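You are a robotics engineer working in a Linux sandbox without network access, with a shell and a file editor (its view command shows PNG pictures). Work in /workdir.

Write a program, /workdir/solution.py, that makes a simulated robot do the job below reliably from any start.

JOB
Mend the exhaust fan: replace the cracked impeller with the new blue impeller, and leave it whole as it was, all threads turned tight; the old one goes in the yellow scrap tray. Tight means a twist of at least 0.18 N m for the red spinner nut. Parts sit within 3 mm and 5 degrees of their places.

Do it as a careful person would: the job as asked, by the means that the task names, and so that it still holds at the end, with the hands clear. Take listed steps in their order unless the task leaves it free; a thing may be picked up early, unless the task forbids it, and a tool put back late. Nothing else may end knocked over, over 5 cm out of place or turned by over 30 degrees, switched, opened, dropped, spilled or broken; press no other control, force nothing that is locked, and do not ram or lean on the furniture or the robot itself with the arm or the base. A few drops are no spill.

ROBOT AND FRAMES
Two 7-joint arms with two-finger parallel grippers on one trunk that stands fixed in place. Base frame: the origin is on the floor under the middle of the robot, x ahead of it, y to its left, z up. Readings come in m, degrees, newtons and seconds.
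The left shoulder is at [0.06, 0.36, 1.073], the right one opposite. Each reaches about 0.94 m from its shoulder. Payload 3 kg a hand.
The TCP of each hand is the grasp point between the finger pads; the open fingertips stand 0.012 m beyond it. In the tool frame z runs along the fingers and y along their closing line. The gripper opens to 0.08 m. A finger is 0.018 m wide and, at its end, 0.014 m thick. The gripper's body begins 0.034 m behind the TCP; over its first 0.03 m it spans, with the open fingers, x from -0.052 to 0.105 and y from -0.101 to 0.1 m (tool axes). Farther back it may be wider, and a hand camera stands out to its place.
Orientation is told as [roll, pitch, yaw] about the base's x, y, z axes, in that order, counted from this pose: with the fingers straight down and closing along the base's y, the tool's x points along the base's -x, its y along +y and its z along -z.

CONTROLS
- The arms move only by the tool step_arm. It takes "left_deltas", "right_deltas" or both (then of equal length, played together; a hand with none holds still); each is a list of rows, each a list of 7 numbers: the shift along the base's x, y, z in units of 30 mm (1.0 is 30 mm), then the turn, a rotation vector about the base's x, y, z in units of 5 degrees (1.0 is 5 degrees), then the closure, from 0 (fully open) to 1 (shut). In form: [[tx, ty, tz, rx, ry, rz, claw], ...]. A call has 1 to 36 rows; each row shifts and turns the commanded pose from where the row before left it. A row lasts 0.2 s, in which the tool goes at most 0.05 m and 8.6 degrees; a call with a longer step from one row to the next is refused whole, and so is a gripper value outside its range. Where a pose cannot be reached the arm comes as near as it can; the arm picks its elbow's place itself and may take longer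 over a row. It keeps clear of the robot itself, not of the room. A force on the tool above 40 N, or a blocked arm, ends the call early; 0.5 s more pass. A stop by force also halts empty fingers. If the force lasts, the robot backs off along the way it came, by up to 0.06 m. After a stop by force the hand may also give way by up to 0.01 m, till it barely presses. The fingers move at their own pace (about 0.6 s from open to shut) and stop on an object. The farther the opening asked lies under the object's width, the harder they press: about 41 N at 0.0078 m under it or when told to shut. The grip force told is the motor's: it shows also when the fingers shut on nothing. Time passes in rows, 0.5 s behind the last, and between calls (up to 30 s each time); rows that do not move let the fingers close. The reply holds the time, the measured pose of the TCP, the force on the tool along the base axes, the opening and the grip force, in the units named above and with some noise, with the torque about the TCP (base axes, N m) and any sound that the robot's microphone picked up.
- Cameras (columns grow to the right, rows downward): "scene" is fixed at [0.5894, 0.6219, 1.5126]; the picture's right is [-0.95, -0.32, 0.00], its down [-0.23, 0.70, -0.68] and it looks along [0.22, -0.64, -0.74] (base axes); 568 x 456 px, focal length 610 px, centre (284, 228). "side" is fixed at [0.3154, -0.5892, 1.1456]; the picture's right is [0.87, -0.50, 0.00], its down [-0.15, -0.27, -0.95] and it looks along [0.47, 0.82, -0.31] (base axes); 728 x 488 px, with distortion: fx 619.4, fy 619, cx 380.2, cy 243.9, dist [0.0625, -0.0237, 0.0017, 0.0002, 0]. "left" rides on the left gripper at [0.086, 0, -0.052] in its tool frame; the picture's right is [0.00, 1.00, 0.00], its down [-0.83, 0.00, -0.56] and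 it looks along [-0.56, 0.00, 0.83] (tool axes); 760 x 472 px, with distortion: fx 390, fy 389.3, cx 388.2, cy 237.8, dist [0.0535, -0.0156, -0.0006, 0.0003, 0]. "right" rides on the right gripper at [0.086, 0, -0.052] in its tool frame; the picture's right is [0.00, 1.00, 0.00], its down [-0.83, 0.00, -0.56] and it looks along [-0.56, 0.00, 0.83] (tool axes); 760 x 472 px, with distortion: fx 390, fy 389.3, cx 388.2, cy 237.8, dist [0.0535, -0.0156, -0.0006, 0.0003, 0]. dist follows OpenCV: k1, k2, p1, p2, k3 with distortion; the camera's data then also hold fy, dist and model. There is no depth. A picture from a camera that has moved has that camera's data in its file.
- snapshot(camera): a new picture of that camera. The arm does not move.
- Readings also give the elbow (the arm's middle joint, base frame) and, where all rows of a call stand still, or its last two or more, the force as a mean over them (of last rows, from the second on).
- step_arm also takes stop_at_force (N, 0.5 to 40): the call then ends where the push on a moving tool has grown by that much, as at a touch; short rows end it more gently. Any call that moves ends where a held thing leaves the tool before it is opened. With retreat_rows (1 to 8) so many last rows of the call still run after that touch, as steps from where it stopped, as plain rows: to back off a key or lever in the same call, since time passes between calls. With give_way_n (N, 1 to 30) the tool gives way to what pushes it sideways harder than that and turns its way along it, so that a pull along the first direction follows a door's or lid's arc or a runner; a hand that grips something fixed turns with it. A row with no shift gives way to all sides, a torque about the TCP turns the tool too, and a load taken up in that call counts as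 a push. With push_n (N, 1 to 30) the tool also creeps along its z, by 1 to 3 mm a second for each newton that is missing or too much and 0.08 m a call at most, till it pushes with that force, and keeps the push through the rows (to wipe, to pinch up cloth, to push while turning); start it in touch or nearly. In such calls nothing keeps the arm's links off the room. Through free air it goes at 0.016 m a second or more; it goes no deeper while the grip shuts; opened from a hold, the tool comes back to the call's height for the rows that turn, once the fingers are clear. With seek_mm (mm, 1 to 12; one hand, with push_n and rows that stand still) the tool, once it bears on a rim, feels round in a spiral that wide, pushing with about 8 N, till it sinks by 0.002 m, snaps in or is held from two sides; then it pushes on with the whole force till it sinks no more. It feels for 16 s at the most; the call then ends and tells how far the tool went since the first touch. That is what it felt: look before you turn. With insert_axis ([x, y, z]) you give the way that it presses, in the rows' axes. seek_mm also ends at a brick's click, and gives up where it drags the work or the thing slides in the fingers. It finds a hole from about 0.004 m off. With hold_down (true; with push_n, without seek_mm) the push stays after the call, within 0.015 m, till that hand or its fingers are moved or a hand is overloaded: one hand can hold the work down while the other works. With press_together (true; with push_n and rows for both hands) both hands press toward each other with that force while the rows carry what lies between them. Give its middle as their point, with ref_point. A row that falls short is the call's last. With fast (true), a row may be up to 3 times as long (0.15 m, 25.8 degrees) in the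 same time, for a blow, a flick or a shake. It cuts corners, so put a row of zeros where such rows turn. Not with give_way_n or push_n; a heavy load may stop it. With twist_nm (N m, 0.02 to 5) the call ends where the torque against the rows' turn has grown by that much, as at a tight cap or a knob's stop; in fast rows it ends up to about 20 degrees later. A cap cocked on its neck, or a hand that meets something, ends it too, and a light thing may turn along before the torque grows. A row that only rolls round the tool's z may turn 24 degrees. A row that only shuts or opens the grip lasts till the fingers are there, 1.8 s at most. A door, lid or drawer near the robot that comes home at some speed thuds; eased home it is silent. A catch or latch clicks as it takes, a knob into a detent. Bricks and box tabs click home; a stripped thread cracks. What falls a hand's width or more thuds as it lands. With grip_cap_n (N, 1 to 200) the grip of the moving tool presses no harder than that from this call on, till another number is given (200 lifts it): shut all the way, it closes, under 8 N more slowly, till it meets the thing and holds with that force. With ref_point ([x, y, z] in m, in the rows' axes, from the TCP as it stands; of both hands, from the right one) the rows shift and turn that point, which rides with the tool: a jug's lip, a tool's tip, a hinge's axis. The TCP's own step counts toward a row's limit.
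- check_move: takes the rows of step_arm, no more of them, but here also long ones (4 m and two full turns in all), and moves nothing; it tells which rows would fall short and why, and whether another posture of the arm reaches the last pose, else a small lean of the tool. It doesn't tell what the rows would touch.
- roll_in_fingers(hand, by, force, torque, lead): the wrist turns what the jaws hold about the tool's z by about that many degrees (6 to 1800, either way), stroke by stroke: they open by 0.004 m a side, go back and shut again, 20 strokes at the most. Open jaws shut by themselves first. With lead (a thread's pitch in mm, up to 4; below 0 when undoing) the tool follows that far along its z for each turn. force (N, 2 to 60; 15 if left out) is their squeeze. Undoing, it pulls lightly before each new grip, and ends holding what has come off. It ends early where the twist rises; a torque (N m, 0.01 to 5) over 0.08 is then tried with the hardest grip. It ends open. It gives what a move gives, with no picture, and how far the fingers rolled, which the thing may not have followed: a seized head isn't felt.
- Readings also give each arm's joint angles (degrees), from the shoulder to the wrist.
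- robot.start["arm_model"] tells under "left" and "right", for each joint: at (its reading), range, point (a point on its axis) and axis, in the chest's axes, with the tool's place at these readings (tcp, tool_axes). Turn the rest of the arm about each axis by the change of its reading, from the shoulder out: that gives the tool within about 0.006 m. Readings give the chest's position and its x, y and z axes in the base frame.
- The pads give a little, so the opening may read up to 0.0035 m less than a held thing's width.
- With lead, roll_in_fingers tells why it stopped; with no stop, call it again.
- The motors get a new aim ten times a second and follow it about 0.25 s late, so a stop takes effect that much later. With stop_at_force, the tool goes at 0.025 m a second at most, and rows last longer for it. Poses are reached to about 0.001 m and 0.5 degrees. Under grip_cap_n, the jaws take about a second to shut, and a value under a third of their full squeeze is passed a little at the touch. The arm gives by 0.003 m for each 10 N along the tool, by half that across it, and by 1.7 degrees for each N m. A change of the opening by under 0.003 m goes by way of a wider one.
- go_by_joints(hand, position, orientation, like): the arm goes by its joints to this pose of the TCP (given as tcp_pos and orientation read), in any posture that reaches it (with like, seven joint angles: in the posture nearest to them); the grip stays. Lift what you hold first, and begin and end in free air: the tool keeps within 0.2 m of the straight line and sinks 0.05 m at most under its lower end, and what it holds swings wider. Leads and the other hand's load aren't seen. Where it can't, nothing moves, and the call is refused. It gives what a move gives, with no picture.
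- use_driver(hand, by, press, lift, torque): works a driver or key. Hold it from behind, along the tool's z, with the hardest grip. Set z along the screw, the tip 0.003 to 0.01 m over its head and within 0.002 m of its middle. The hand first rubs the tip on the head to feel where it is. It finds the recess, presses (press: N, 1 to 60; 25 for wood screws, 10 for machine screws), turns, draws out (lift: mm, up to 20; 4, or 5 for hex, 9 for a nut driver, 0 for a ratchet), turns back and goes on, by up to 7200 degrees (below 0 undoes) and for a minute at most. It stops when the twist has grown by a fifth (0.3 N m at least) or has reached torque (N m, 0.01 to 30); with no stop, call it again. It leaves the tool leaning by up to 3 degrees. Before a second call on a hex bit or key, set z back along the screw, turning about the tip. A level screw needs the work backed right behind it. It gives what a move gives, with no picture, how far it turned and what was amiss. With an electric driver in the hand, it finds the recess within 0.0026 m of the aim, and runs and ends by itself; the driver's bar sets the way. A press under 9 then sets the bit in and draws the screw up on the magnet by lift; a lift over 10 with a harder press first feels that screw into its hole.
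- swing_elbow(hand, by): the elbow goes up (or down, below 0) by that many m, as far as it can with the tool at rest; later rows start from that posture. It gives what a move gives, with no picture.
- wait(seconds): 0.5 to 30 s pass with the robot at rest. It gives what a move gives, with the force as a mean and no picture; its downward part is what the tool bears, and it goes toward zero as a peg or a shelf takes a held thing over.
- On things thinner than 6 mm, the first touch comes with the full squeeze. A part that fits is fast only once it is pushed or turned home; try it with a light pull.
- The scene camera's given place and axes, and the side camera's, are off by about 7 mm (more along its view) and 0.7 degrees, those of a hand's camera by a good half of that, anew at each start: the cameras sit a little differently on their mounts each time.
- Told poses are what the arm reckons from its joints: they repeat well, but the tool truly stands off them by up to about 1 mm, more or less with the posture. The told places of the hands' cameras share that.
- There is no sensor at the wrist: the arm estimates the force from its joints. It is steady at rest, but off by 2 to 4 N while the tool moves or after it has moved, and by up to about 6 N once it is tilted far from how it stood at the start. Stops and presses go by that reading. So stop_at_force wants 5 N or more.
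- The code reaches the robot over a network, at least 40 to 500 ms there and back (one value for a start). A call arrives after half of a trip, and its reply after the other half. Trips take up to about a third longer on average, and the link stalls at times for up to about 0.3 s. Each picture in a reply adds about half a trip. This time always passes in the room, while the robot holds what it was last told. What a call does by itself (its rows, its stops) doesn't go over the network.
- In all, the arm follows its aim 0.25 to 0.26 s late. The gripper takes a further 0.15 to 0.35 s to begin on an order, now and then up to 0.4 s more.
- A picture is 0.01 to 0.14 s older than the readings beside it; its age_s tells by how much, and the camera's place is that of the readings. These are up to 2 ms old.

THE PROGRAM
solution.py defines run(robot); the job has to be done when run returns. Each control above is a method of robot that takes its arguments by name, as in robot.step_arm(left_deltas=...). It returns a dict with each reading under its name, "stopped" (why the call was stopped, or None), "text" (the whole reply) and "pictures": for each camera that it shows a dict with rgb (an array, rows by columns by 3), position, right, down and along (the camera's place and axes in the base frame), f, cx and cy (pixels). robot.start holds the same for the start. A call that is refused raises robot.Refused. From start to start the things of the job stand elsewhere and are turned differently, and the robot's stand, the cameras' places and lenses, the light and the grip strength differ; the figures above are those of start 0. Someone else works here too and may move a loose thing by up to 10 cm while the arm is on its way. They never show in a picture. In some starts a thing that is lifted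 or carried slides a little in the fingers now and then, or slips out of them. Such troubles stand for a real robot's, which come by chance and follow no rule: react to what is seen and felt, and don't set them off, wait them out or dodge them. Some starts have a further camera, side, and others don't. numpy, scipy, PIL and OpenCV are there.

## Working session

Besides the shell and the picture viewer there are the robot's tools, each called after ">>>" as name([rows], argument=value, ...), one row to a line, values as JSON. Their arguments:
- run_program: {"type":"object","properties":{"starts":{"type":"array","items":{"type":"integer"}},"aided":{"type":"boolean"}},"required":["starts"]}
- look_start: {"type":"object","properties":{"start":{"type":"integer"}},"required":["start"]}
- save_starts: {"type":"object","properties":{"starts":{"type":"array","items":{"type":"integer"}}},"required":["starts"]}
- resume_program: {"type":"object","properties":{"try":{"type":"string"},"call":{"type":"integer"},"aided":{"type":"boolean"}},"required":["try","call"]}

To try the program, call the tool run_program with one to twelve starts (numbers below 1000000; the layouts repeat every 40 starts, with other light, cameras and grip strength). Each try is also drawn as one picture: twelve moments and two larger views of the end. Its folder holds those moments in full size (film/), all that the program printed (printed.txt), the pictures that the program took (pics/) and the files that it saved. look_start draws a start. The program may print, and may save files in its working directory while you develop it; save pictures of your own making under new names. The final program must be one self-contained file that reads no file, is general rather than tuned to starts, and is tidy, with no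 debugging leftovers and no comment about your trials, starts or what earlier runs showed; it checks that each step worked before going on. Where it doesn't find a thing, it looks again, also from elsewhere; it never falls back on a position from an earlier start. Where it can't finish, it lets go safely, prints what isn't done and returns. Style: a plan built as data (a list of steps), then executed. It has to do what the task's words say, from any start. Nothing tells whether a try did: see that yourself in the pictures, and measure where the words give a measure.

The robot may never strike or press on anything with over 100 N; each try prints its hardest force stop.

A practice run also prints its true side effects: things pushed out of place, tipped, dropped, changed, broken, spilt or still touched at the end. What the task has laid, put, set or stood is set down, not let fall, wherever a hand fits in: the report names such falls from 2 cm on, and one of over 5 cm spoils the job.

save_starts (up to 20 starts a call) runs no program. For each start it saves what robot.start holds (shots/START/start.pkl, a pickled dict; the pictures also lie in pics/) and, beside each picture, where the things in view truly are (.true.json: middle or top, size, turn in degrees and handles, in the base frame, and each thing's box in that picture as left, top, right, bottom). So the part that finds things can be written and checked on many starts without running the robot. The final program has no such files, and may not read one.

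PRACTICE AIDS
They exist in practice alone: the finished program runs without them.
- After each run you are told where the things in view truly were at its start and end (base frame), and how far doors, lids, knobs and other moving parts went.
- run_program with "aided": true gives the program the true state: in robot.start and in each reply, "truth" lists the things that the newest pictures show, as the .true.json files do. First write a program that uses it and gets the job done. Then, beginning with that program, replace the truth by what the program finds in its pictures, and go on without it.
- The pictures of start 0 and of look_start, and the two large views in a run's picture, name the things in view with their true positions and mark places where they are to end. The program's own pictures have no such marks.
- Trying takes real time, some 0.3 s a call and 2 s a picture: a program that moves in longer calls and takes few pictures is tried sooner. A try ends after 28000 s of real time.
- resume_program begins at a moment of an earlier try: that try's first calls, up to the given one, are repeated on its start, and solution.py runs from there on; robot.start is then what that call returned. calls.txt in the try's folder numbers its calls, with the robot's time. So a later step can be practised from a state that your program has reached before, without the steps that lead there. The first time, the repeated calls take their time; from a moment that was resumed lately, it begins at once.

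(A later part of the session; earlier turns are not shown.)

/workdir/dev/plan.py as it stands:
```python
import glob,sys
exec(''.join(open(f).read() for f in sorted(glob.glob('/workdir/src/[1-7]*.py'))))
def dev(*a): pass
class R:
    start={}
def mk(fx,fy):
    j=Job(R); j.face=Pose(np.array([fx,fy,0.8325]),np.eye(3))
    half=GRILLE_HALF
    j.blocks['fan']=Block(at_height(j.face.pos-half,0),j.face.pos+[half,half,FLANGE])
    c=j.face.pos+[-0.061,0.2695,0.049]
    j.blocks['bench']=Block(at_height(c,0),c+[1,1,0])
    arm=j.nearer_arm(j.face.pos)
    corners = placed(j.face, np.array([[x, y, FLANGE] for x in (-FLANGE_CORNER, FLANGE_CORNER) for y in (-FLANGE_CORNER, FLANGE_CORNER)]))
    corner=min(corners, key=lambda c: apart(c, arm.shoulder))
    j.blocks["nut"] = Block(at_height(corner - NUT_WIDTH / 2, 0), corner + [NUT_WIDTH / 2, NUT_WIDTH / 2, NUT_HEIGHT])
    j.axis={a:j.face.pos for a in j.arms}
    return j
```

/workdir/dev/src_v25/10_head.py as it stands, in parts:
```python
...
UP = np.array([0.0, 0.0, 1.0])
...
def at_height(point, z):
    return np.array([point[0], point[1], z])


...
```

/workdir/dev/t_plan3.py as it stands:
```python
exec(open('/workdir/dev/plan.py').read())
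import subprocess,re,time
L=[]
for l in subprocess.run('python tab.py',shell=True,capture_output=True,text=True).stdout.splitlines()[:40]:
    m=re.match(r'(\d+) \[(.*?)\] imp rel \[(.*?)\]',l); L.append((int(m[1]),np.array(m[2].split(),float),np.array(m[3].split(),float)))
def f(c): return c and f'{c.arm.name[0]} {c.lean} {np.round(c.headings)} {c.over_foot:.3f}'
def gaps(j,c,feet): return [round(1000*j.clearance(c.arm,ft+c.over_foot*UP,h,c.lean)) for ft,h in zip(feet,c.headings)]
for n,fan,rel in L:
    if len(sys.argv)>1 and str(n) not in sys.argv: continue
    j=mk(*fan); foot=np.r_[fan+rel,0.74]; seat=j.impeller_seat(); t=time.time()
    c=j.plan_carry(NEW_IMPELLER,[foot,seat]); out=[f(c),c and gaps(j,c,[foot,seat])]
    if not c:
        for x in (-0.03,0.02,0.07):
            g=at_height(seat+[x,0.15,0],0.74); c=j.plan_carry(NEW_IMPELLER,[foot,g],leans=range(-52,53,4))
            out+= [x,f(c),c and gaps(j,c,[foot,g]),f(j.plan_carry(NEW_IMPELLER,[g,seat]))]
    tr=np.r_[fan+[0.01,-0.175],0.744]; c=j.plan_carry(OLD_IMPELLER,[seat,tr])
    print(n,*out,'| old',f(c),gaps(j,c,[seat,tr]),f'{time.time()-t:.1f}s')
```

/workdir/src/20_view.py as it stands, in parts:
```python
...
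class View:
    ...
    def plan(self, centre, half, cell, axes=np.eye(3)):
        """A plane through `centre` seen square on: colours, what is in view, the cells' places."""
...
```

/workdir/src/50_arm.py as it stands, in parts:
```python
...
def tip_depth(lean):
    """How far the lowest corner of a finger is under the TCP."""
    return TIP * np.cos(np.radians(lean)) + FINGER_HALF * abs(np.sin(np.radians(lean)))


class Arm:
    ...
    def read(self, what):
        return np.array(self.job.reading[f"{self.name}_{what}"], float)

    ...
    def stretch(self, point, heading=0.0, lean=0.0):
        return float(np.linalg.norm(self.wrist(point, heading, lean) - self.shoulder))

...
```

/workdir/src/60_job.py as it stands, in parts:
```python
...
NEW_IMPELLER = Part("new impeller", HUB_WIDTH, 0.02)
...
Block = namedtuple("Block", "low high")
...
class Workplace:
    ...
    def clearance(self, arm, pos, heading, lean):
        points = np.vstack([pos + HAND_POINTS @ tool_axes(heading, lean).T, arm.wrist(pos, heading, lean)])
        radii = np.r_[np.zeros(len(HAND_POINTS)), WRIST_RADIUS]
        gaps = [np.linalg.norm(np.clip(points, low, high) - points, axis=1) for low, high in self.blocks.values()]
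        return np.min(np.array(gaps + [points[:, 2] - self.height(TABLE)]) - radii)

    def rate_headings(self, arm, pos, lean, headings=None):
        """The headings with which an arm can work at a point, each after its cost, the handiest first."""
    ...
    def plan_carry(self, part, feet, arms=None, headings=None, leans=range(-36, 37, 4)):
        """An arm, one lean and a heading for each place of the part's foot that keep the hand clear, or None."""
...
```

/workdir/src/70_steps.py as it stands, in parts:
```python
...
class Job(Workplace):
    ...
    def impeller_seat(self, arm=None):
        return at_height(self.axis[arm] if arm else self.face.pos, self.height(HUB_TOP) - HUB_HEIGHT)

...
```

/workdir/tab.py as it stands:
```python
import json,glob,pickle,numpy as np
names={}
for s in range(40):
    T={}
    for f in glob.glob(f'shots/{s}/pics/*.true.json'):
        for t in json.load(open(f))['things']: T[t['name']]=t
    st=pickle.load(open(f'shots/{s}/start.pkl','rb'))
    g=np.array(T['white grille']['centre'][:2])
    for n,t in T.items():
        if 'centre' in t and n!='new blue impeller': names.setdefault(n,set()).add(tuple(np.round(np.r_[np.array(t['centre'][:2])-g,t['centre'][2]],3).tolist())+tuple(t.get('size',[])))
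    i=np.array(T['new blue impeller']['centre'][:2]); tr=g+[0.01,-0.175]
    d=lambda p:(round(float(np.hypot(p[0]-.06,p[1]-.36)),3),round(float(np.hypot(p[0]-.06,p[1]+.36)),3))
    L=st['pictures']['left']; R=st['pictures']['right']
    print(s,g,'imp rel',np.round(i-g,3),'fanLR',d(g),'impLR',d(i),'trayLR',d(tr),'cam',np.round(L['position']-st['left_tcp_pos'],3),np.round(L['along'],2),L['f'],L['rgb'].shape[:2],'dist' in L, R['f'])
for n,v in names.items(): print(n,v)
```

```bash
cd /workdir && python tab.py | head -40; ls runs | tail -30; cat dev/aid.py
```

```text
0 [0.785 0.06 ] imp rel [-0.053  0.177] fanLR (0.785, 0.838) impLR (0.683, 0.899) trayLR (0.875, 0.775) cam [-0.087  0.     0.053] [ 0.56 -0.   -0.83] 390.0 (472, 760) True 390.0
1 [ 0.685 -0.04 ] imp rel [0.045 0.172] fanLR (0.742, 0.702) impLR (0.708, 0.831) trayLR (0.857, 0.651) cam [-0.086 -0.     0.052] [ 0.56  0.   -0.83] 390.0 (472, 760) True 390.0
2 [0.735 0.01 ] imp rel [0.064 0.139] fanLR (0.76, 0.77) impLR (0.769, 0.897) trayLR (0.863, 0.712) cam [-0.086  0.     0.053] [ 0.56  0.   -0.83] 390.0 (472, 760) True 390.0
3 [0.685 0.01 ] imp rel [0.054 0.169] fanLR (0.716, 0.726) impLR (0.703, 0.867) trayLR (0.824, 0.664) cam [-0.087  0.     0.053] [ 0.56 -0.   -0.83] 390.0 (472, 760) True 390.0
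4 [0.685 0.01 ] imp rel [0.097 0.161] fanLR (0.716, 0.726) impLR (0.746, 0.896) trayLR (0.824, 0.664) cam [-0.087  0.001  0.053] [ 0.56 -0.   -0.83] 390.0 (472, 760) True 390.0
5 [0.735 0.01 ] imp rel [-0.023  0.162] fanLR (0.76, 0.77) impLR (0.679, 0.842) trayLR (0.863, 0.712) cam [-0.086 -0.     0.053] [ 0.56  0.   -0.83] 390.0 (472, 760) True 390.0
6 [ 0.735 -0.14 ] imp rel [-0.035  0.134] fanLR (0.84, 0.71) impLR (0.737, 0.731) trayLR (0.962, 0.686) cam [-0.086  0.     0.053] [ 0.56 -0.   -0.83] 390.0 (472, 760) True 390.0
7 [0.685 0.06 ] imp rel [0.034 0.141] fanLR (0.693, 0.753) impLR (0.678, 0.865) trayLR (0.793, 0.681) cam [-0.087 -0.001  0.053] [ 0.56  0.   -0.83] 390.0 (472, 760) True 390.0
8 [ 0.685 -0.14 ] imp rel [0.166 0.182] fanLR (0.8, 0.663) impLR (0.853, 0.887) trayLR (0.927, 0.637) cam [-0.086 -0.     0.053] [ 0.56 -0.   -0.83] 390.0 (472, 760) True 390.0
9 [ 0.735 -0.04 ] imp rel [0.059 0.165] fanLR (0.785, 0.747) impLR (0.771, 0.88) trayLR (0.894, 0.7) cam [-0.086  0.001  0.053] [ 0.56  0.   -0.83] 390.0 (472, 760) True 390.0
10 [0.735 0.06 ] imp rel [-0.035  0.163] fanLR (0.739, 0.795) impLR (0.654, 0.866) trayLR (0.834, 0.727) cam [-0.087  0.     0.053] [ 0.56 -0.   -0.83] 390.0 (472, 760) True 390.0
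11 [ 0.685 -0.09 ] imp rel [-0.045  0.166] fanLR (0.77, 0.681) impLR (0.646, 0.726) trayLR (0.891, 0.642) cam [-0.087 -0.     0.053] [ 0.56 -0.   -0.83] 390.0 (472, 760) True 390.0
12 [0.735 0.01 ] imp rel [0.011 0.154] fanLR (0.76, 0.77) impLR (0.713, 0.863) trayLR (0.863, 0.712) cam [-0.086 -0.     0.053] [ 0.56  0.   -0.83] 390.0 (472, 760) True 390.0
13 [0.685 0.01 ] imp rel [-0.039  0.174] fanLR (0.716, 0.726) impLR (0.612, 0.8) trayLR (0.824, 0.664) cam [-0.086 -0.     0.053] [ 0.56  0.   -0.83] 390.0 (472, 760) True 390.0
14 [0.685 0.01 ] imp rel [-0.046  0.159] fanLR (0.716, 0.726) impLR (0.61, 0.784) trayLR (0.824, 0.664) cam [-0.086  0.     0.053] [ 0.56  0.   -0.83] 390.0 (472, 760) True 390.0
15 [ 0.685 -0.04 ] imp rel [-0.037  0.124] fanLR (0.742, 0.702) impLR (0.65, 0.737) trayLR (0.857, 0.651) cam [-0.086 -0.001  0.053] [ 0.56 -0.   -0.83] 390.0 (472, 760) True 390.0
16 [0.735 0.01 ] imp rel [0.011 0.157] fanLR (0.76, 0.77) impLR (0.713, 0.865) trayLR (0.863, 0.712) cam [-0.087  0.     0.052] [ 0.56 -0.   -0.83] 390.0 (472, 760) True 390.0
17 [ 0.685 -0.04 ] imp rel [-0.048  0.163] fanLR (0.742, 0.702) impLR (0.624, 0.752) trayLR (0.857, 0.651) cam [-0.086 -0.     0.053] [ 0.56 -0.   -0.83] 390.0 (472, 760) True 390.0
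18 [0.685 0.01 ] imp rel [0.064 0.175] fanLR (0.716, 0.726) impLR (0.711, 0.878) trayLR (0.824, 0.664) cam [-0.087  0.     0.053] [ 0.56 -0.   -0.83] 390.0 (472, 760) True 390.0
19 [0.735 0.01 ] imp rel [0.05  0.194] fanLR (0.76, 0.77) impLR (0.742, 0.919) trayLR (0.863, 0.712) cam [-0.086  0.     0.053] [ 0.56 -0.   -0.83] 390.0 (472, 760) True 390.0
20 [ 0.685 -0.09 ] imp rel [0.015 0.168] fanLR (0.77, 0.681) impLR (0.699, 0.776) trayLR (0.891, 0.642) cam [-0.087 -0.     0.052] [ 0.56  0.   -0.83] 390.0 (472, 760) True 390.0
21 [0.685 0.01 ] imp rel [-0.023  0.193] fanLR (0.716, 0.726) impLR (0.622, 0.824) trayLR (0.824, 0.664) cam [-0.086  0.     0.053] [ 0.56 -0.   -0.83] 390.0 (472, 760) True 390.0
22 [ 0.685 -0.14 ] imp rel [-0.024  0.159] fanLR (0.8, 0.663) impLR (0.691, 0.711) trayLR (0.927, 0.637) cam [-0.087  0.     0.053] [ 0.56 -0.   -0.83] 390.0 (472, 760) True 390.0
23 [ 0.785 -0.04 ] imp rel [-0.032  0.157] fanLR (0.828, 0.792) impLR (0.734, 0.841) trayLR (0.933, 0.749) cam [-0.086  0.     0.053] [ 0.56 -0.   -0.83] 390.0 (472, 760) True 390.0
24 [ 0.735 -0.04 ] imp rel [0.093 0.163] fanLR (0.785, 0.747) impLR (0.804, 0.907) trayLR (0.894, 0.7) cam [-0.086  0.     0.053] [ 0.56 -0.   -0.83] 390.0 (472, 760) True 390.0
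25 [ 0.785 -0.04 ] imp rel [0.018 0.176] fanLR (0.828, 0.792) impLR (0.776, 0.893) trayLR (0.933, 0.749) cam [-0.086 -0.     0.053] [ 0.56  0.   -0.83] 390.0 (472, 760) True 390.0
26 [ 0.735 -0.04 ] imp rel [-0.085  0.161] fanLR (0.785, 0.747) impLR (0.637, 0.761) trayLR (0.894, 0.7) cam [-0.086  0.     0.053] [ 0.56 -0.   -0.83] 390.0 (472, 760) True 390.0
27 [0.785 0.06 ] imp rel [0.022 0.165] fanLR (0.785, 0.838) impLR (0.759, 0.949) trayLR (0.875, 0.775) cam [-0.086  0.001  0.053] [ 0.56  0.   -0.83] 390.0 (472, 760) True 390.0
28 [ 0.685 -0.14 ] imp rel [-0.036  0.165] fanLR (0.8, 0.663) impLR (0.678, 0.704) trayLR (0.927, 0.637) cam [-0.087  0.001  0.053] [ 0.56  0.   -0.83] 390.0 (472, 760) True 390.0
29 [0.785 0.06 ] imp rel [-0.054  0.154] fanLR (0.785, 0.838) impLR (0.687, 0.883) trayLR (0.875, 0.775) cam [-0.086  0.     0.053] [ 0.56  0.   -0.83] 390.0 (472, 760) True 390.0
30 [ 0.685 -0.04 ] imp rel [0.016 0.186] fanLR (0.742, 0.702) impLR (0.676, 0.817) trayLR (0.857, 0.651) cam [-0.087  0.     0.053] [ 0.56 -0.   -0.83] 390.0 (472, 760) True 390.0
31 [0.735 0.01 ] imp rel [-0.05   0.165] fanLR (0.76, 0.77) impLR (0.652, 0.823) trayLR (0.863, 0.712) cam [-0.087  0.001  0.053] [ 0.56 -0.   -0.83] 390.0 (472, 760) True 390.0
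32 [ 0.685 -0.04 ] imp rel [-0.024  0.149] fanLR (0.742, 0.702) impLR (0.651, 0.762) trayLR (0.857, 0.651) cam [-0.087  0.     0.053] [ 0.56  0.   -0.83] 390.0 (472, 760) True 390.0
33 [0.685 0.06 ] imp rel [-0.057  0.167] fanLR (0.693, 0.753) impLR (0.583, 0.817) trayLR (0.793, 0.681) cam [-0.086 -0.     0.053] [ 0.56 -0.   -0.83] 390.0 (472, 760) True 390.0
34 [ 0.685 -0.04 ] imp rel [0.029 0.16 ] fanLR (0.742, 0.702) impLR (0.697, 0.811) trayLR (0.857, 0.651) cam [-0.086  0.     0.053] [ 0.56  0.   -0.83] 390.0 (472, 760) True 390.0
35 [ 0.735 -0.09 ] imp rel [-0.052  0.159] fanLR (0.811, 0.727) impLR (0.688, 0.756) trayLR (0.927, 0.692) cam [-0.087  0.     0.053] [ 0.56 -0.   -0.83] 390.0 (472, 760) True 390.0
36 [ 0.685 -0.04 ] imp rel [-0.036  0.153] fanLR (0.742, 0.702) impLR (0.639, 0.755) trayLR (0.857, 0.651) cam [-0.087  0.001  0.053] [ 0.56  0.   -0.83] 390.0 (472, 760) True 390.0
37 [0.685 0.01 ] imp rel [-0.028  0.158] fanLR (0.716, 0.726) impLR (0.627, 0.797) trayLR (0.824, 0.664) cam [-0.086 -0.     0.053] [ 0.56 -0.   -0.83] 390.0 (472, 760) True 390.0
38 [ 0.685 -0.04 ] imp rel [0.126 0.127] fanLR (0.742, 0.702) impLR (0.799, 0.874) trayLR (0.857, 0.651) cam [-0.086 -0.     0.053] [ 0.56 -0.   -0.83] 390.0 (472, 760) True 390.0
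39 [ 0.735 -0.09 ] imp rel [-0.025  0.158] fanLR (0.811, 0.727) impLR (0.713, 0.778) trayLR (0.927, 0.692) cam [-0.086  0.     0.053] [ 0.56 -0.   -0.83] 390.0 (472, 760) True 390.0
025_start33
025_start39
026_start21
026_start22
026_start26
026_start28
026_start30
026_start31
026_start33
026_start39
027_start1001
027_start2002
027_start3003
027_start40
027_start4005
027_start44
027_start48
027_start5006
027_start6007
027_start65
027_start67
027_start7038
028_start1001
028_start103
028_start128
028_start48
028_start64
028_start65
028_start69
028_start88

# ---- development aids
import json
TRUE, LOG = {}, open("log.txt", "w")
FAN = np.zeros(3)
def fmt(a):
    if isinstance(a, np.ndarray): return np.array2string(a, precision=4, suppress_small=True, separator=",").replace(" ", "")
    if isinstance(a, (float, np.floating)): return f"{a:.4f}"
    return str(a)
def dev(*a): print(*map(fmt, a), file=LOG, flush=True)
def dev2(*a): dev("  .", *a)
def extra(r): return [x.replace("; the commanded pose is now the measured one", "").replace("stopped in row", "").replace("tool went since the first touch", "")[:90] for x in r["text"].split("\n") if not x.startswith(("left", "right", "chest", "t:"))]
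def note(r):
    for t in r.get("truth", []): TRUE[t["name"]] = t
def hub_axis(name):
    t = TRUE[name]; return at_height(np.array(t["centre"]) - 0.0022 * level(t["yaw"]), t["foot_top_z"][1])
SHOTS = []
def _snapshot(self, camera):
    r = self.robot.snapshot(camera=camera); note(r)
    SHOTS.append(dict(camera=camera, truth=r.get("truth"), mount=getattr(self, camera).mount.tolist() if camera in ("left", "right") else None,
                      tcp=self.reading.get(camera + "_tcp_pos"), ori=self.reading.get(camera + "_orientation"), gap=self.reading.get(camera + "_finger_gap"), step=STEP[0]))
    json.dump(SHOTS, open("shots.json", "w"))
    return r["pictures"][camera]
Job.snapshot = _snapshot
STEP = [""]
_dev = dev
def dev(*a):
    if a[0] == "==": STEP[0] = a[1]
    _dev(*a)
def truth_of(part):
    for n, t in TRUE.items():
        if part.name.split()[-1] in n and part.name.split()[0] in n and "centre" in t:
            c = hub_axis(n) if "impeller" in n else np.array(t["centre"])
            return "true " + fmt(at_height(c, t["foot_top_z"][0])) + f" {t['yaw']:.0f} {t['tilt']}"
    return ""
def debug_pictures(job):
    job.snapshot("scene")
    dev("   ", *(truth_of(p) for p in (GRILLE, NUT, OLD_IMPELLER, NEW_IMPELLER, TRAY)))
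_init = Job.__init__
def _new(self, robot):
    _init(self, robot); note(robot.start)
    if TRUE: FAN[:] = at_height(TRUE["white grille"]["centre"], 0.8325)
Job.__init__ = _new

_play0 = Arm.play
def _lplay(self, rows, **guards):
    before = self.pos
    try:
        return _play0(self, rows, **guards)
    finally:
        t = self.job.reading["text"]
        if "limit" in t or "thud" in t or "crack" in t or "blocked" in t or "short" in t:
            dev("**", self.name, len(rows), guards, before, self.pos, self.read("wrist_force"), extra(self.job.reading))
Arm.play = _lplay
```

```bash
cd /workdir && cat > dev/t_l8.py <<'EOF'
exec(open('/workdir/dev/plan.py').read())
import time
def f(c): return c and f'{c.arm.name[0]} {c.lean} {np.round(c.headings)} {c.over_foot:.3f}'
def gaps(j,c,feet): return [round(1000*j.clearance(c.arm,ft+c.over_foot*UP,h,c.lean)) for ft,h in zip(feet,c.headings)]
j=mk(0.685,-0.14); foot=np.array([0.851,0.042,0.74]); seat=j.impeller_seat()
for lean in range(-64,65,4):
  for arm in j.arms:
    for hi in (0,0.002,0.004):
      of=NEW_IMPELLER.grip+hi+tip_depth(lean)
      r=j.rate_headings(arm,foot+of*UP,lean)
      if r: print(arm.name,lean,hi,[(round(h),round(1000*j.clearance(arm,foot+of*UP,h,lean)),round(arm.stretch(foot+of*UP,h,lean),3)) for c,h in r])
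for y in (0.13,0.15,0.17,0.19):
  for x in (-0.16,-0.12,-0.08,-0.04,0.0,0.04,0.08,0.10,0.12):
    t=time.time();g=at_height(seat+[x,y,0],0.74); c=j.plan_carry(NEW_IMPELLER,[foot,g],leans=range(-52,53,4)); c2=j.plan_carry(NEW_IMPELLER,[g,seat])
    print(x,y,f(c),c and gaps(j,c,[foot,g]),'|',f(c2),c2 and gaps(j,c2,[g,seat]),f'{time.time()-t:.1f}')
EOF
python dev/t_l8.py
```

```text
left -64 0.004 [(-152, 6, 0.702), (-149, 6, 0.706), (-147, 6, 0.711)]
left -60 0 [(-152, 6, 0.703), (-149, 6, 0.707), (-147, 6, 0.712)]
left -60 0.002 [(-152, 6, 0.702), (-149, 8, 0.706), (-147, 8, 0.711)]
left -60 0.004 [(-152, 6, 0.701), (-149, 9, 0.706), (-147, 8, 0.711)]
left -56 0 [(-152, 5, 0.703), (-149, 8, 0.707), (-147, 10, 0.712)]
left -56 0.002 [(-152, 5, 0.702), (-149, 8, 0.707), (-147, 10, 0.711)]
left -56 0.004 [(-152, 5, 0.702), (-149, 8, 0.706), (-147, 10, 0.711)]
left -52 0 [(-149, 6, 0.708), (-147, 9, 0.712)]
left -52 0.002 [(-149, 6, 0.707), (-147, 9, 0.712)]
left -52 0.004 [(-149, 6, 0.707), (-147, 9, 0.711)]
left -48 0 [(-147, 8, 0.713)]
left -48 0.002 [(-147, 8, 0.713)]
left -48 0.004 [(-147, 8, 0.712)]
right -40 0.004 [(217, 7, 0.714), (214, 6, 0.714)]
-0.16 0.13 l -48 [-147.  -66.] 0.035 [8, 13] | r 0 [17. 19.] 0.032 [32, 28] 2.2
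-0.12 0.13 r -40 [217.  70.] 0.039 [7, 27] | r 0 [-5. 19.] 0.032 [25, 28] 2.2
-0.08 0.13 r -40 [217.  65.] 0.039 [7, 21] | r 0 [83. 19.] 0.032 [14, 28] 2.2
-0.04 0.13 r -40 [217.  83.] 0.039 [7, 17] | r 0 [81. 19.] 0.032 [14, 28] 1.9
0.0 0.13 r -40 [217. 117.] 0.039 [7, 22] | r 0 [79. 19.] 0.032 [14, 28] 2.7
0.04 0.13 r -40 [217. 113.] 0.039 [7, 21] | r 0 [68. 19.] 0.032 [13, 28] 1.7
0.08 0.13 r -40 [217. 126.] 0.039 [7, 8] | r 0 [36. 19.] 0.032 [12, 28] 1.7
0.1 0.13 r -40 [217. 131.] 0.039 [7, 6] | r 4 [26. 19.] 0.033 [7, 24] 1.8
0.12 0.13 r -40 [217. 198.] 0.039 [7, 6] | r 12 [ 5. 19.] 0.034 [18, 16] 2.4
-0.16 0.15 l -48 [-147.  -72.] 0.035 [8, 17] | r 0 [19. 19.] 0.032 [29, 28] 2.5
-0.12 0.15 r -40 [217.  99.] 0.039 [7, 25] | r 0 [-4. 19.] 0.032 [25, 28] 2.6
-0.08 0.15 l -48 [-147. -183.] 0.035 [8, 19] | r 0 [-36.  19.] 0.032 [23, 28] 2.6
-0.04 0.15 l -52 [-149. -196.] 0.034 [6, 8] | r 0 [72. 19.] 0.032 [14, 28] 1.8
0.0 0.15 None None | r 0 [71. 19.] 0.032 [14, 28] 1.7
0.04 0.15 None None | r 0 [59. 19.] 0.032 [14, 28] 1.6
0.08 0.15 None None | r 4 [28. 19.] 0.033 [7, 24] 1.6
0.1 0.15 r -40 [217. 215.] 0.039 [7, 6] | r 8 [17. 19.] 0.033 [16, 20] 1.5
0.12 0.15 r -40 [217. 194.] 0.039 [7, 8] | l 16 [  5. -79.] 0.034 [18, 25] 1.4
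-0.16 0.17 l -48 [-147.  -73.] 0.035 [8, 19] | r 0 [40. 19.] 0.032 [27, 28] 2.8
-0.12 0.17 l -48 [-147.  -88.] 0.035 [8, 14] | r 0 [68. 19.] 0.032 [34, 28] 3.0
-0.08 0.17 l -48 [-147. -184.] 0.035 [8, 19] | r 0 [66. 19.] 0.032 [24, 28] 2.0
-0.04 0.17 None None | r 0 [54. 19.] 0.032 [15, 28] 1.8
0.0 0.17 None None | r 0 [52. 19.] 0.032 [13, 28] 1.8
0.04 0.17 None None | r 0 [50. 19.] 0.032 [14, 28] 1.6
0.08 0.17 r -40 [217. 219.] 0.039 [7, 8] | r 4 [39. 19.] 0.033 [7, 24] 1.8
0.1 0.17 l -48 [-147. -139.] 0.035 [8, 6] | l 8 [ 36. -89.] 0.033 [6, 25] 1.7
0.12 0.17 l -48 [-147. -149.] 0.035 [8, 13] | r 24 [28.  9.] 0.035 [6, 8] 2.2
-0.16 0.19 l -48 [-147.  -36.] 0.035 [8, 19] | r 0 [41. 19.] 0.032 [41, 28] 2.3
-0.12 0.19 l -48 [-147.  -94.] 0.035 [8, 19] | r 0 [49. 19.] 0.032 [30, 28] 2.1
-0.08 0.19 l -48 [-147. -107.] 0.035 [8, 13] | r 0 [47. 19.] 0.032 [24, 28] 1.9
-0.04 0.19 l -48 [-147. -108.] 0.035 [8, 6] | r 0 [55. 19.] 0.032 [19, 28] 1.8
0.0 0.19 l -48 [-147.  -94.] 0.037 [8, 5] | r 0 [63. 19.] 0.032 [15, 28] 1.7
0.04 0.19 l -48 [-147. -122.] 0.035 [8, 6] | r 0 [72. 19.] 0.032 [14, 28] 1.6
0.08 0.19 l -48 [-147. -136.] 0.035 [8, 12] | l 4 [ 66. -39.] 0.033 [7, 13] 2.2
0.1 0.19 l -48 [-147. -136.] 0.035 [8, 13] | l 4 [ 57. -39.] 0.033 [5, 13] 1.7
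0.12 0.19 l -48 [-147. -135.] 0.035 [8, 12] | r 24 [49.  9.] 0.035 [6, 8] 3.0
```

```bash
cd /workdir && grep -n -A14 "fit the new" runs/028_start48/log.txt; grep -n -A14 "fit the new" runs/028_start88/log.txt;  ls runs/028_start48 runs/028_start48/film
```

```text
34:== fit the new impeller 239.7000
35-found new impeller [0.8519,0.0448,0.7406] 0.0000 0.0000 true [0.8515,0.0441,0.74] -103 0
36-carry new impeller left -52 [-147.,-188.] 0.0345
37-again [0.8512,0.0445,0.7406] true [0.8515,0.0441,0.74] -103 0
38-** left 17 {'stop_at_force': 7} [0.6559,0.0099,0.7968] [0.6547,0.0094,0.7865] [0.8,0.8,-1.2] ['stops so far: 1, the hardest at 40 N', ' 8 (left hand): the force on the tool passed its limit at 40 N (the readings are from afte']
39-set down new impeller [-0.0002,-0.0002,0.0114]
40-found new impeller [0.6535,0.0106,0.7406] 0.0000 0.0000 true [0.6529,0.0102,0.74] -148 0
41-carry new impeller right 0 [72.,19.] 0.0320
42-again [0.6528,0.0106,0.7406] true [0.6529,0.0102,0.74] -148 0
43-seek [-0.0002,-0.0005,0.0007] ['the right : [-0.0006, -0.0001, 0.0001]', 'stops so far: 1, the hardest at 40 N', ' 3 (right hand): it sank and bears again, or is held from two sides']
44-fitted [0.6853,-0.1398,0.7746] true [0.6851,-0.1398,0.774] 160 0
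45-== screw the nut on and tighten it 334.1000
46-found spinner nut [0.6312,-0.1928,0.8076] 0.0000 0.0000 true [0.631,-0.192,0.806] 103 0
47-carry spinner nut right 0 [-16.] 0.0135
48-again [0.6314,-0.1921,0.8076] true [0.631,-0.192,0.806] 103 0
34:== fit the new impeller 237.5000
35-found new impeller [0.8514,0.0433,0.7407] 0.0000 0.0000 true [0.8515,0.0441,0.74] -103 0
36-carry new impeller left -48 [-147.,-188.] 0.0347
37-again [0.8504,0.0426,0.7407] true [0.8515,0.0441,0.74] -103 0
38-set down new impeller [-0.0001,0.0002,0.0101]
39-found new impeller [0.6569,0.0084,0.7407] 0.0000 0.0000 true [0.6568,0.0103,0.74] -145 0
40-carry new impeller right 0 [72.,19.] 0.0320
41-again [0.6576,0.0098,0.7407] true [0.6568,0.0103,0.74] -145 0
42-seek [-0.0009,-0.0007,0.0004] ['the right : [-0.0004, -0.0008, 0.0]', ' 3 (right hand): it sank and bears again, or is held from two sides']
43-fitted [0.6859,-0.1396,0.7747] true [0.6851,-0.1396,0.774] 163 0
44-== screw the nut on and tighten it 326.1000
45-found spinner nut [0.6346,-0.1927,0.8077] 0.0000 0.0000 true [0.634,-0.193,0.806] 102 0
46-carry spinner nut right 0 [-16.] 0.0135
47-again [0.6346,-0.1924,0.8077] true [0.634,-0.193,0.806] 102 0
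48-seek [-0.0001,0.0001,-0.0009] ['the right : [0.0, 0.0, 0.0]', ' 3 (right hand): it sank and bears again, or is held from two sides']
runs/028_start48:
calls.txt
film
film.png
log.txt
pics
printed.txt
shots.json
solution.py

runs/028_start48/film:
00_0s.png
01_25s.png
02_59s.png
03_82s.png
04_108s.png
05_130s.png
06_182s.png
07_224s.png
08_291s.png
09_349s.png
10_440s.png
11_511s.png
```

View /workdir/runs/028_start48/film.png

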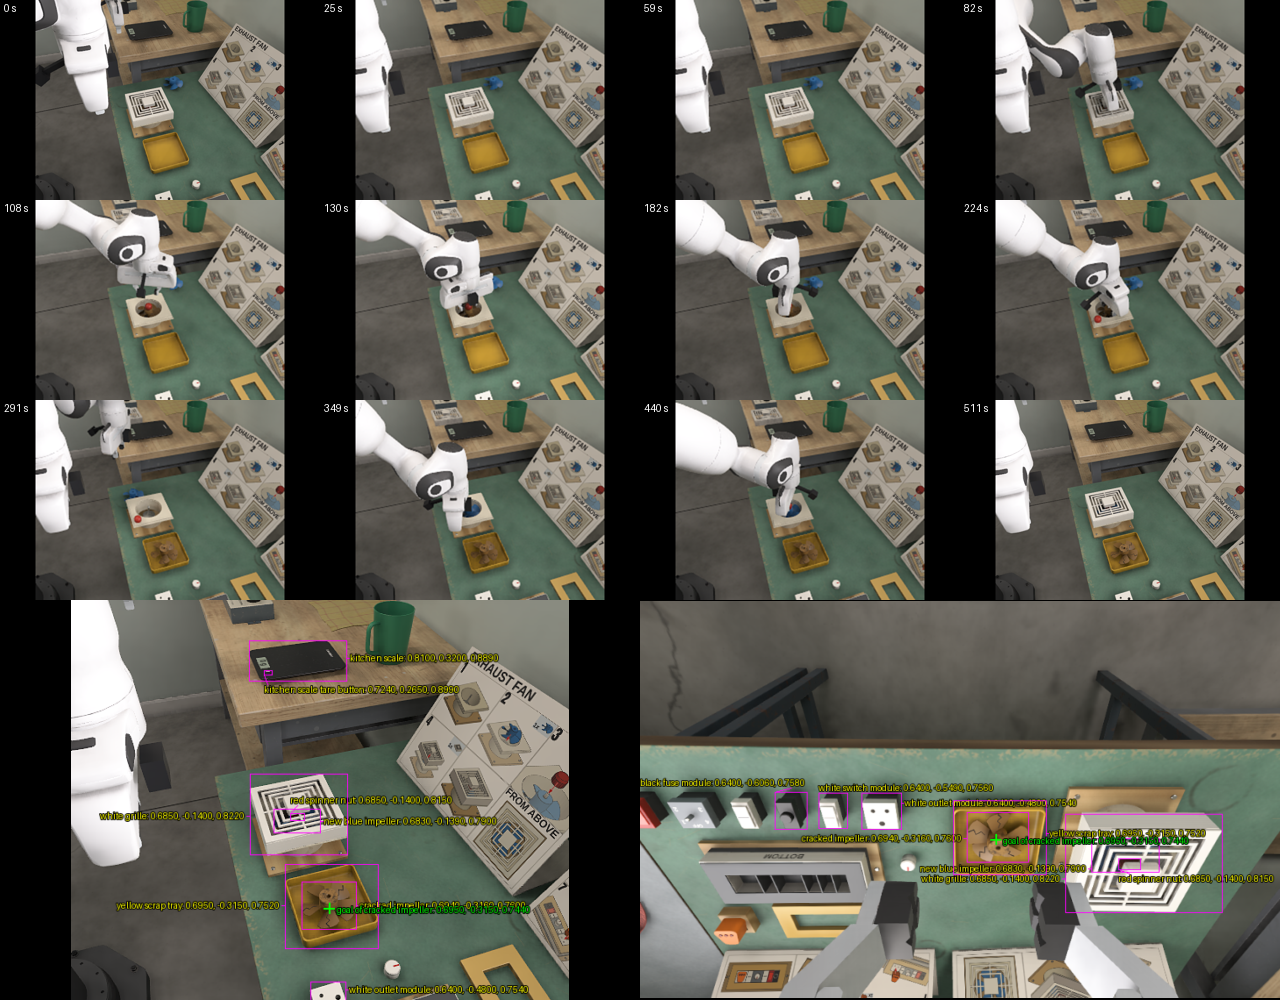

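```bash
cd /workdir && cat > dev/t_l8b.py <<'EOF'
exec(open('/workdir/dev/plan.py').read())
import time
def f(c): return c and f'{c.arm.name[0]} {c.lean} {np.round(c.headings)} {c.over_foot:.3f}'
def gaps(j,c,feet): return [round(1000*j.clearance(c.arm,ft+c.over_foot*UP,h,c.lean)) for ft,h in zip(feet,c.headings)]
rng=np.random.default_rng(0)
for k in range(24):
    j=mk(0.685,-0.14); foot=np.array([0.8515,0.0441,0.7405])+np.r_[rng.normal(0,0.001,2),0]; seat=j.impeller_seat()
    c=j.face.pos+[rng.uniform(-0.065,-0.057),rng.uniform(0.265,0.2765),rng.uniform(0.046,0.052)]
    j.blocks['bench']=Block(at_height(c,0),c+[1,1,0])
    g=at_height(seat+[-0.08,0.155,0],0.74); cc=j.plan_carry(NEW_IMPELLER,[foot,g],leans=range(-60,61,4))
    print(np.round(c-j.face.pos,4),np.round(foot,4),f(cc),cc and gaps(j,cc,[foot,g]))
EOF
python dev/t_l8b.py; grep -h "parking" runs/02[78]*/log.txt
```

```text
[-0.0647  0.2652  0.0509] [0.8516 0.044  0.7405] l -60 [-147. -167.] 0.034 [6, 5]
[-0.0592  0.2713  0.0516] [0.8519 0.0454 0.7405] l -48 [-147. -182.] 0.035 [6, 19]
[-0.0581  0.2654  0.0504] [0.8509 0.0441 0.7405] l -60 [-147. -167.] 0.034 [6, 5]
[-0.0607  0.2684  0.0485] [0.8508 0.0436 0.7405] l -48 [-147. -182.] 0.035 [5, 19]
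[-0.0596  0.2724  0.0497] [0.8514 0.0455 0.7405] l -48 [-147. -182.] 0.035 [7, 19]
[-0.0572  0.2729  0.0499] [0.8516 0.0434 0.7405] l -44 [-149. -187.] 0.035 [6, 23]
[-0.0639  0.2733  0.0492] [0.8505 0.0439 0.7405] r 40 [32. 10.] 0.039 [5, 6]
[-0.0579  0.2757  0.0481] [0.8519 0.0434 0.7405] l -44 [-152. -187.] 0.035 [6, 23]
[-0.0602  0.2689  0.0483] [0.8502 0.0456 0.7405] l -52 [-147. -177.] 0.034 [5, 14]
[-0.06   0.266  0.051] [0.8512 0.0456 0.7405] l -60 [-147. -167.] 0.034 [5, 5]
[-0.058   0.2657  0.048 ] [0.8519 0.0429 0.7405] l -56 [-147. -175.] 0.034 [6, 10]
[-0.0586  0.2677  0.0463] [0.8519 0.0445 0.7405] l -56 [-147. -175.] 0.034 [6, 10]
[-0.0643  0.2717  0.0478] [0.8511 0.0429 0.7405] r 40 [34. 10.] 0.039 [5, 6]
[-0.0575  0.2692  0.0466] [0.8512 0.0457 0.7405] l -52 [-147. -177.] 0.034 [5, 14]
[-0.0615  0.276   0.049 ] [0.8516 0.0448 0.7405] l 40 [ 31. -32.] 0.039 [6, 6]
[-0.057   0.2759  0.0488] [0.8521 0.0459 0.7405] l -44 [-149. -187.] 0.035 [6, 23]
[-0.0608  0.274   0.0485] [0.8515 0.0461 0.7405] l -48 [-149. -182.] 0.035 [6, 19]
[-0.0575  0.2663  0.0504] [0.8504 0.0428 0.7405] l -52 [-147. -177.] 0.034 [5, 14]
[-0.0649  0.2749  0.0519] [0.8507 0.0458 0.7405] l -44 [-149. -185.] 0.035 [5, 20]
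[-0.0572  0.2752  0.0509] [0.8508 0.0443 0.7405] l 40 [ 31. -32.] 0.039 [5, 6]
[-0.0586  0.2756  0.0476] [0.8502 0.0427 0.7405] l 40 [ 28. -32.] 0.039 [5, 6]
[-0.0576  0.2655  0.0504] [0.8504 0.045  0.7405] l -60 [-147. -167.] 0.034 [5, 5]
[-0.0592  0.2652  0.0505] [0.8492 0.0445 0.7405] l -52 [-144. -180.] 0.036 [5, 16]
[-0.0645  0.2747  0.0464] [0.8517 0.0448 0.7405] l -44 [-149. -185.] 0.035 [6, 20]
parking [0.0467,0.6538,0.05] 0.0270 bench [-0.0553,0.2728,0.05]
parking [0.0453,0.6509,0.0497] 0.0285 bench [-0.0612,0.2714,0.0497]
parking [0.0492,0.6552,0.0467] 0.0270 bench [-0.0588,0.2697,0.0467]
parking [0.0499,0.6556,0.0476] 0.0285 bench [-0.0596,0.2686,0.0476]
parking [0.0382,0.664,0.0482] 0.0225 bench [-0.0638,0.271,0.0482]
parking [0.0451,0.6543,0.0474] 0.0285 bench [-0.0569,0.2733,0.0474]
parking [0.0404,0.6546,0.0493] 0.0255 bench [-0.0616,0.2691,0.0493]
parking [0.0313,0.6588,0.0507] 0.0225 bench [-0.0647,0.2688,0.0507]
```

```bash
cd /workdir && python dev/t_plan3.py; grep -h "^carry" runs/02[5-8]*/log.txt | awk '{print $(NF-2)}' | sort -n | uniq -c
```

```text
0 l 0 [ 50. -22.] 0.032 [18, 29] | old r 16 [40. 48.] 0.034 [11, 24] 0.4s
1 l 0 [51.  7.] 0.032 [14, 24] | old r 0 [27. 63.] 0.032 [29, 32] 0.2s
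2 l 0 [ 54. -27.] 0.032 [14, 29] | old r 0 [-11.  66.] 0.032 [26, 36] 0.2s
3 l 0 [ 55. -29.] 0.032 [14, 29] | old r 0 [-9. 57.] 0.032 [25, 24] 0.2s
4 l 0 [ 45. -29.] 0.032 [14, 29] | old r 0 [-9. 57.] 0.032 [25, 24] 0.2s
5 l 4 [-46. -27.] 0.033 [5, 24] | old r 0 [-11.  66.] 0.032 [26, 36] 0.3s
6 r 0 [79. 18.] 0.032 [14, 28] | old r 0 [18. 64.] 0.032 [28, 33] 0.2s
7 l 0 [-84. -26.] 0.032 [12, 29] | old r 0 [-16.  61.] 0.032 [27, 29] 0.2s
8 None None -0.03 None None r 0 [72. 19.] 0.032 0.02 None None r 0 [60. 19.] 0.032 0.07 None None r 0 [38. 19.] 0.032 | old r 0 [19. 64.] 0.032 [28, 33] 6.6s
9 l 0 [42.  9.] 0.032 [13, 25] | old r 0 [25. 62.] 0.032 [29, 31] 0.2s
10 l 0 [-52. -24.] 0.032 [20, 29] | old r 4 [-18.  60.] 0.033 [25, 30] 0.4s
11 r 0 [57. 23.] 0.032 [14, 29] | old r 0 [23. 59.] 0.032 [29, 26] 0.1s
12 l 0 [ 84. -27.] 0.032 [14, 29] | old r 0 [-11.  66.] 0.032 [26, 36] 0.3s
13 l 0 [-47. -29.] 0.032 [8, 29] | old r 0 [-9. 57.] 0.032 [25, 24] 0.2s
14 l 0 [-58. -29.] 0.032 [22, 29] | old r 0 [-9. 57.] 0.032 [25, 24] 0.1s
15 r 0 [87. 27.] 0.032 [14, 29] | old r 0 [27. 63.] 0.032 [29, 32] 0.2s
16 l 0 [ 84. -27.] 0.032 [14, 29] | old r 0 [-11.  66.] 0.032 [26, 36] 0.2s
17 l 0 [-52.   7.] 0.032 [25, 24] | old r 0 [27. 63.] 0.032 [29, 32] 0.1s
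18 l 0 [ 56. -29.] 0.032 [14, 29] | old r 0 [-9. 57.] 0.032 [25, 24] 0.2s
19 l 0 [ 68. -27.] 0.032 [14, 29] | old r 0 [-11.  66.] 0.032 [26, 36] 0.2s
20 r 0 [54. 23.] 0.032 [14, 29] | old r 0 [23. 59.] 0.032 [29, 26] 0.1s
21 l 0 [ 55. -29.] 0.032 [16, 29] | old r 0 [-9. 57.] 0.032 [25, 24] 0.2s
22 r 0 [62. 19.] 0.032 [14, 28] | old r 0 [19. 64.] 0.032 [28, 33] 0.1s
23 l 12 [-49. -29.] 0.034 [13, 10] | old r 0 [24. 61.] 0.032 [29, 30] 0.3s
24 l 8 [23.  9.] 0.033 [6, 20] | old r 0 [25. 62.] 0.032 [29, 31] 0.3s
25 l -12 [-137. -199.] 0.034 [6, 10] | old r 0 [24. 61.] 0.032 [29, 30] 0.8s
26 r 0 [69. 25.] 0.032 [21, 29] | old r 0 [25. 62.] 0.032 [29, 31] 0.1s
27 l 0 [ 80. -22.] 0.032 [14, 29] | old r 16 [40. 48.] 0.034 [11, 24] 0.4s
28 r 0 [63. 19.] 0.032 [14, 28] | old r 0 [19. 64.] 0.032 [28, 33] 0.1s
29 l 0 [-52. -22.] 0.032 [23, 29] | old r 16 [40. 48.] 0.034 [11, 24] 0.3s
30 l 0 [62.  7.] 0.032 [13, 24] | old r 0 [27. 63.] 0.032 [29, 32] 0.2s
31 l 0 [-56. -27.] 0.032 [24, 29] | old r 0 [-11.  66.] 0.032 [26, 36] 0.1s
32 r 0 [68. 27.] 0.032 [13, 29] | old r 0 [27. 63.] 0.032 [29, 32] 0.1s
33 l 0 [-53. -26.] 0.032 [22, 29] | old r 0 [-16.  61.] 0.032 [27, 29] 0.1s
34 l 0 [60.  7.] 0.032 [14, 24] | old r 0 [27. 63.] 0.032 [29, 32] 0.4s
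35 r 0 [-55.  22.] 0.032 [27, 29] | old r 0 [22. 58.] 0.032 [29, 25] 0.1s
36 r 0 [69. 27.] 0.032 [14, 29] | old r 0 [27. 63.] 0.032 [29, 32] 0.2s
37 l 0 [-48. -29.] 0.032 [5, 29] | old r 0 [-9. 57.] 0.032 [25, 24] 0.3s
38 l 4 [ 0. 17.] 0.033 [24, 25] | old r 0 [27. 63.] 0.032 [29, 32] 0.2s
39 r 0 [63. 22.] 0.032 [14, 29] | old r 0 [22. 58.] 0.032 [29, 25] 0.1s
      1 -52
      2 -48
      1 -26.5491
      1 -26.0775
      1 -20.2215
      1 -16.2490
      1 -13.3631
      1 -12
    143 0
     15 4
      5 8
      4 12
      1 13.2132
      2 16
      2 20
      1 20.7454
      1 21.7738
      1 21.9473
      2 27.9333
```

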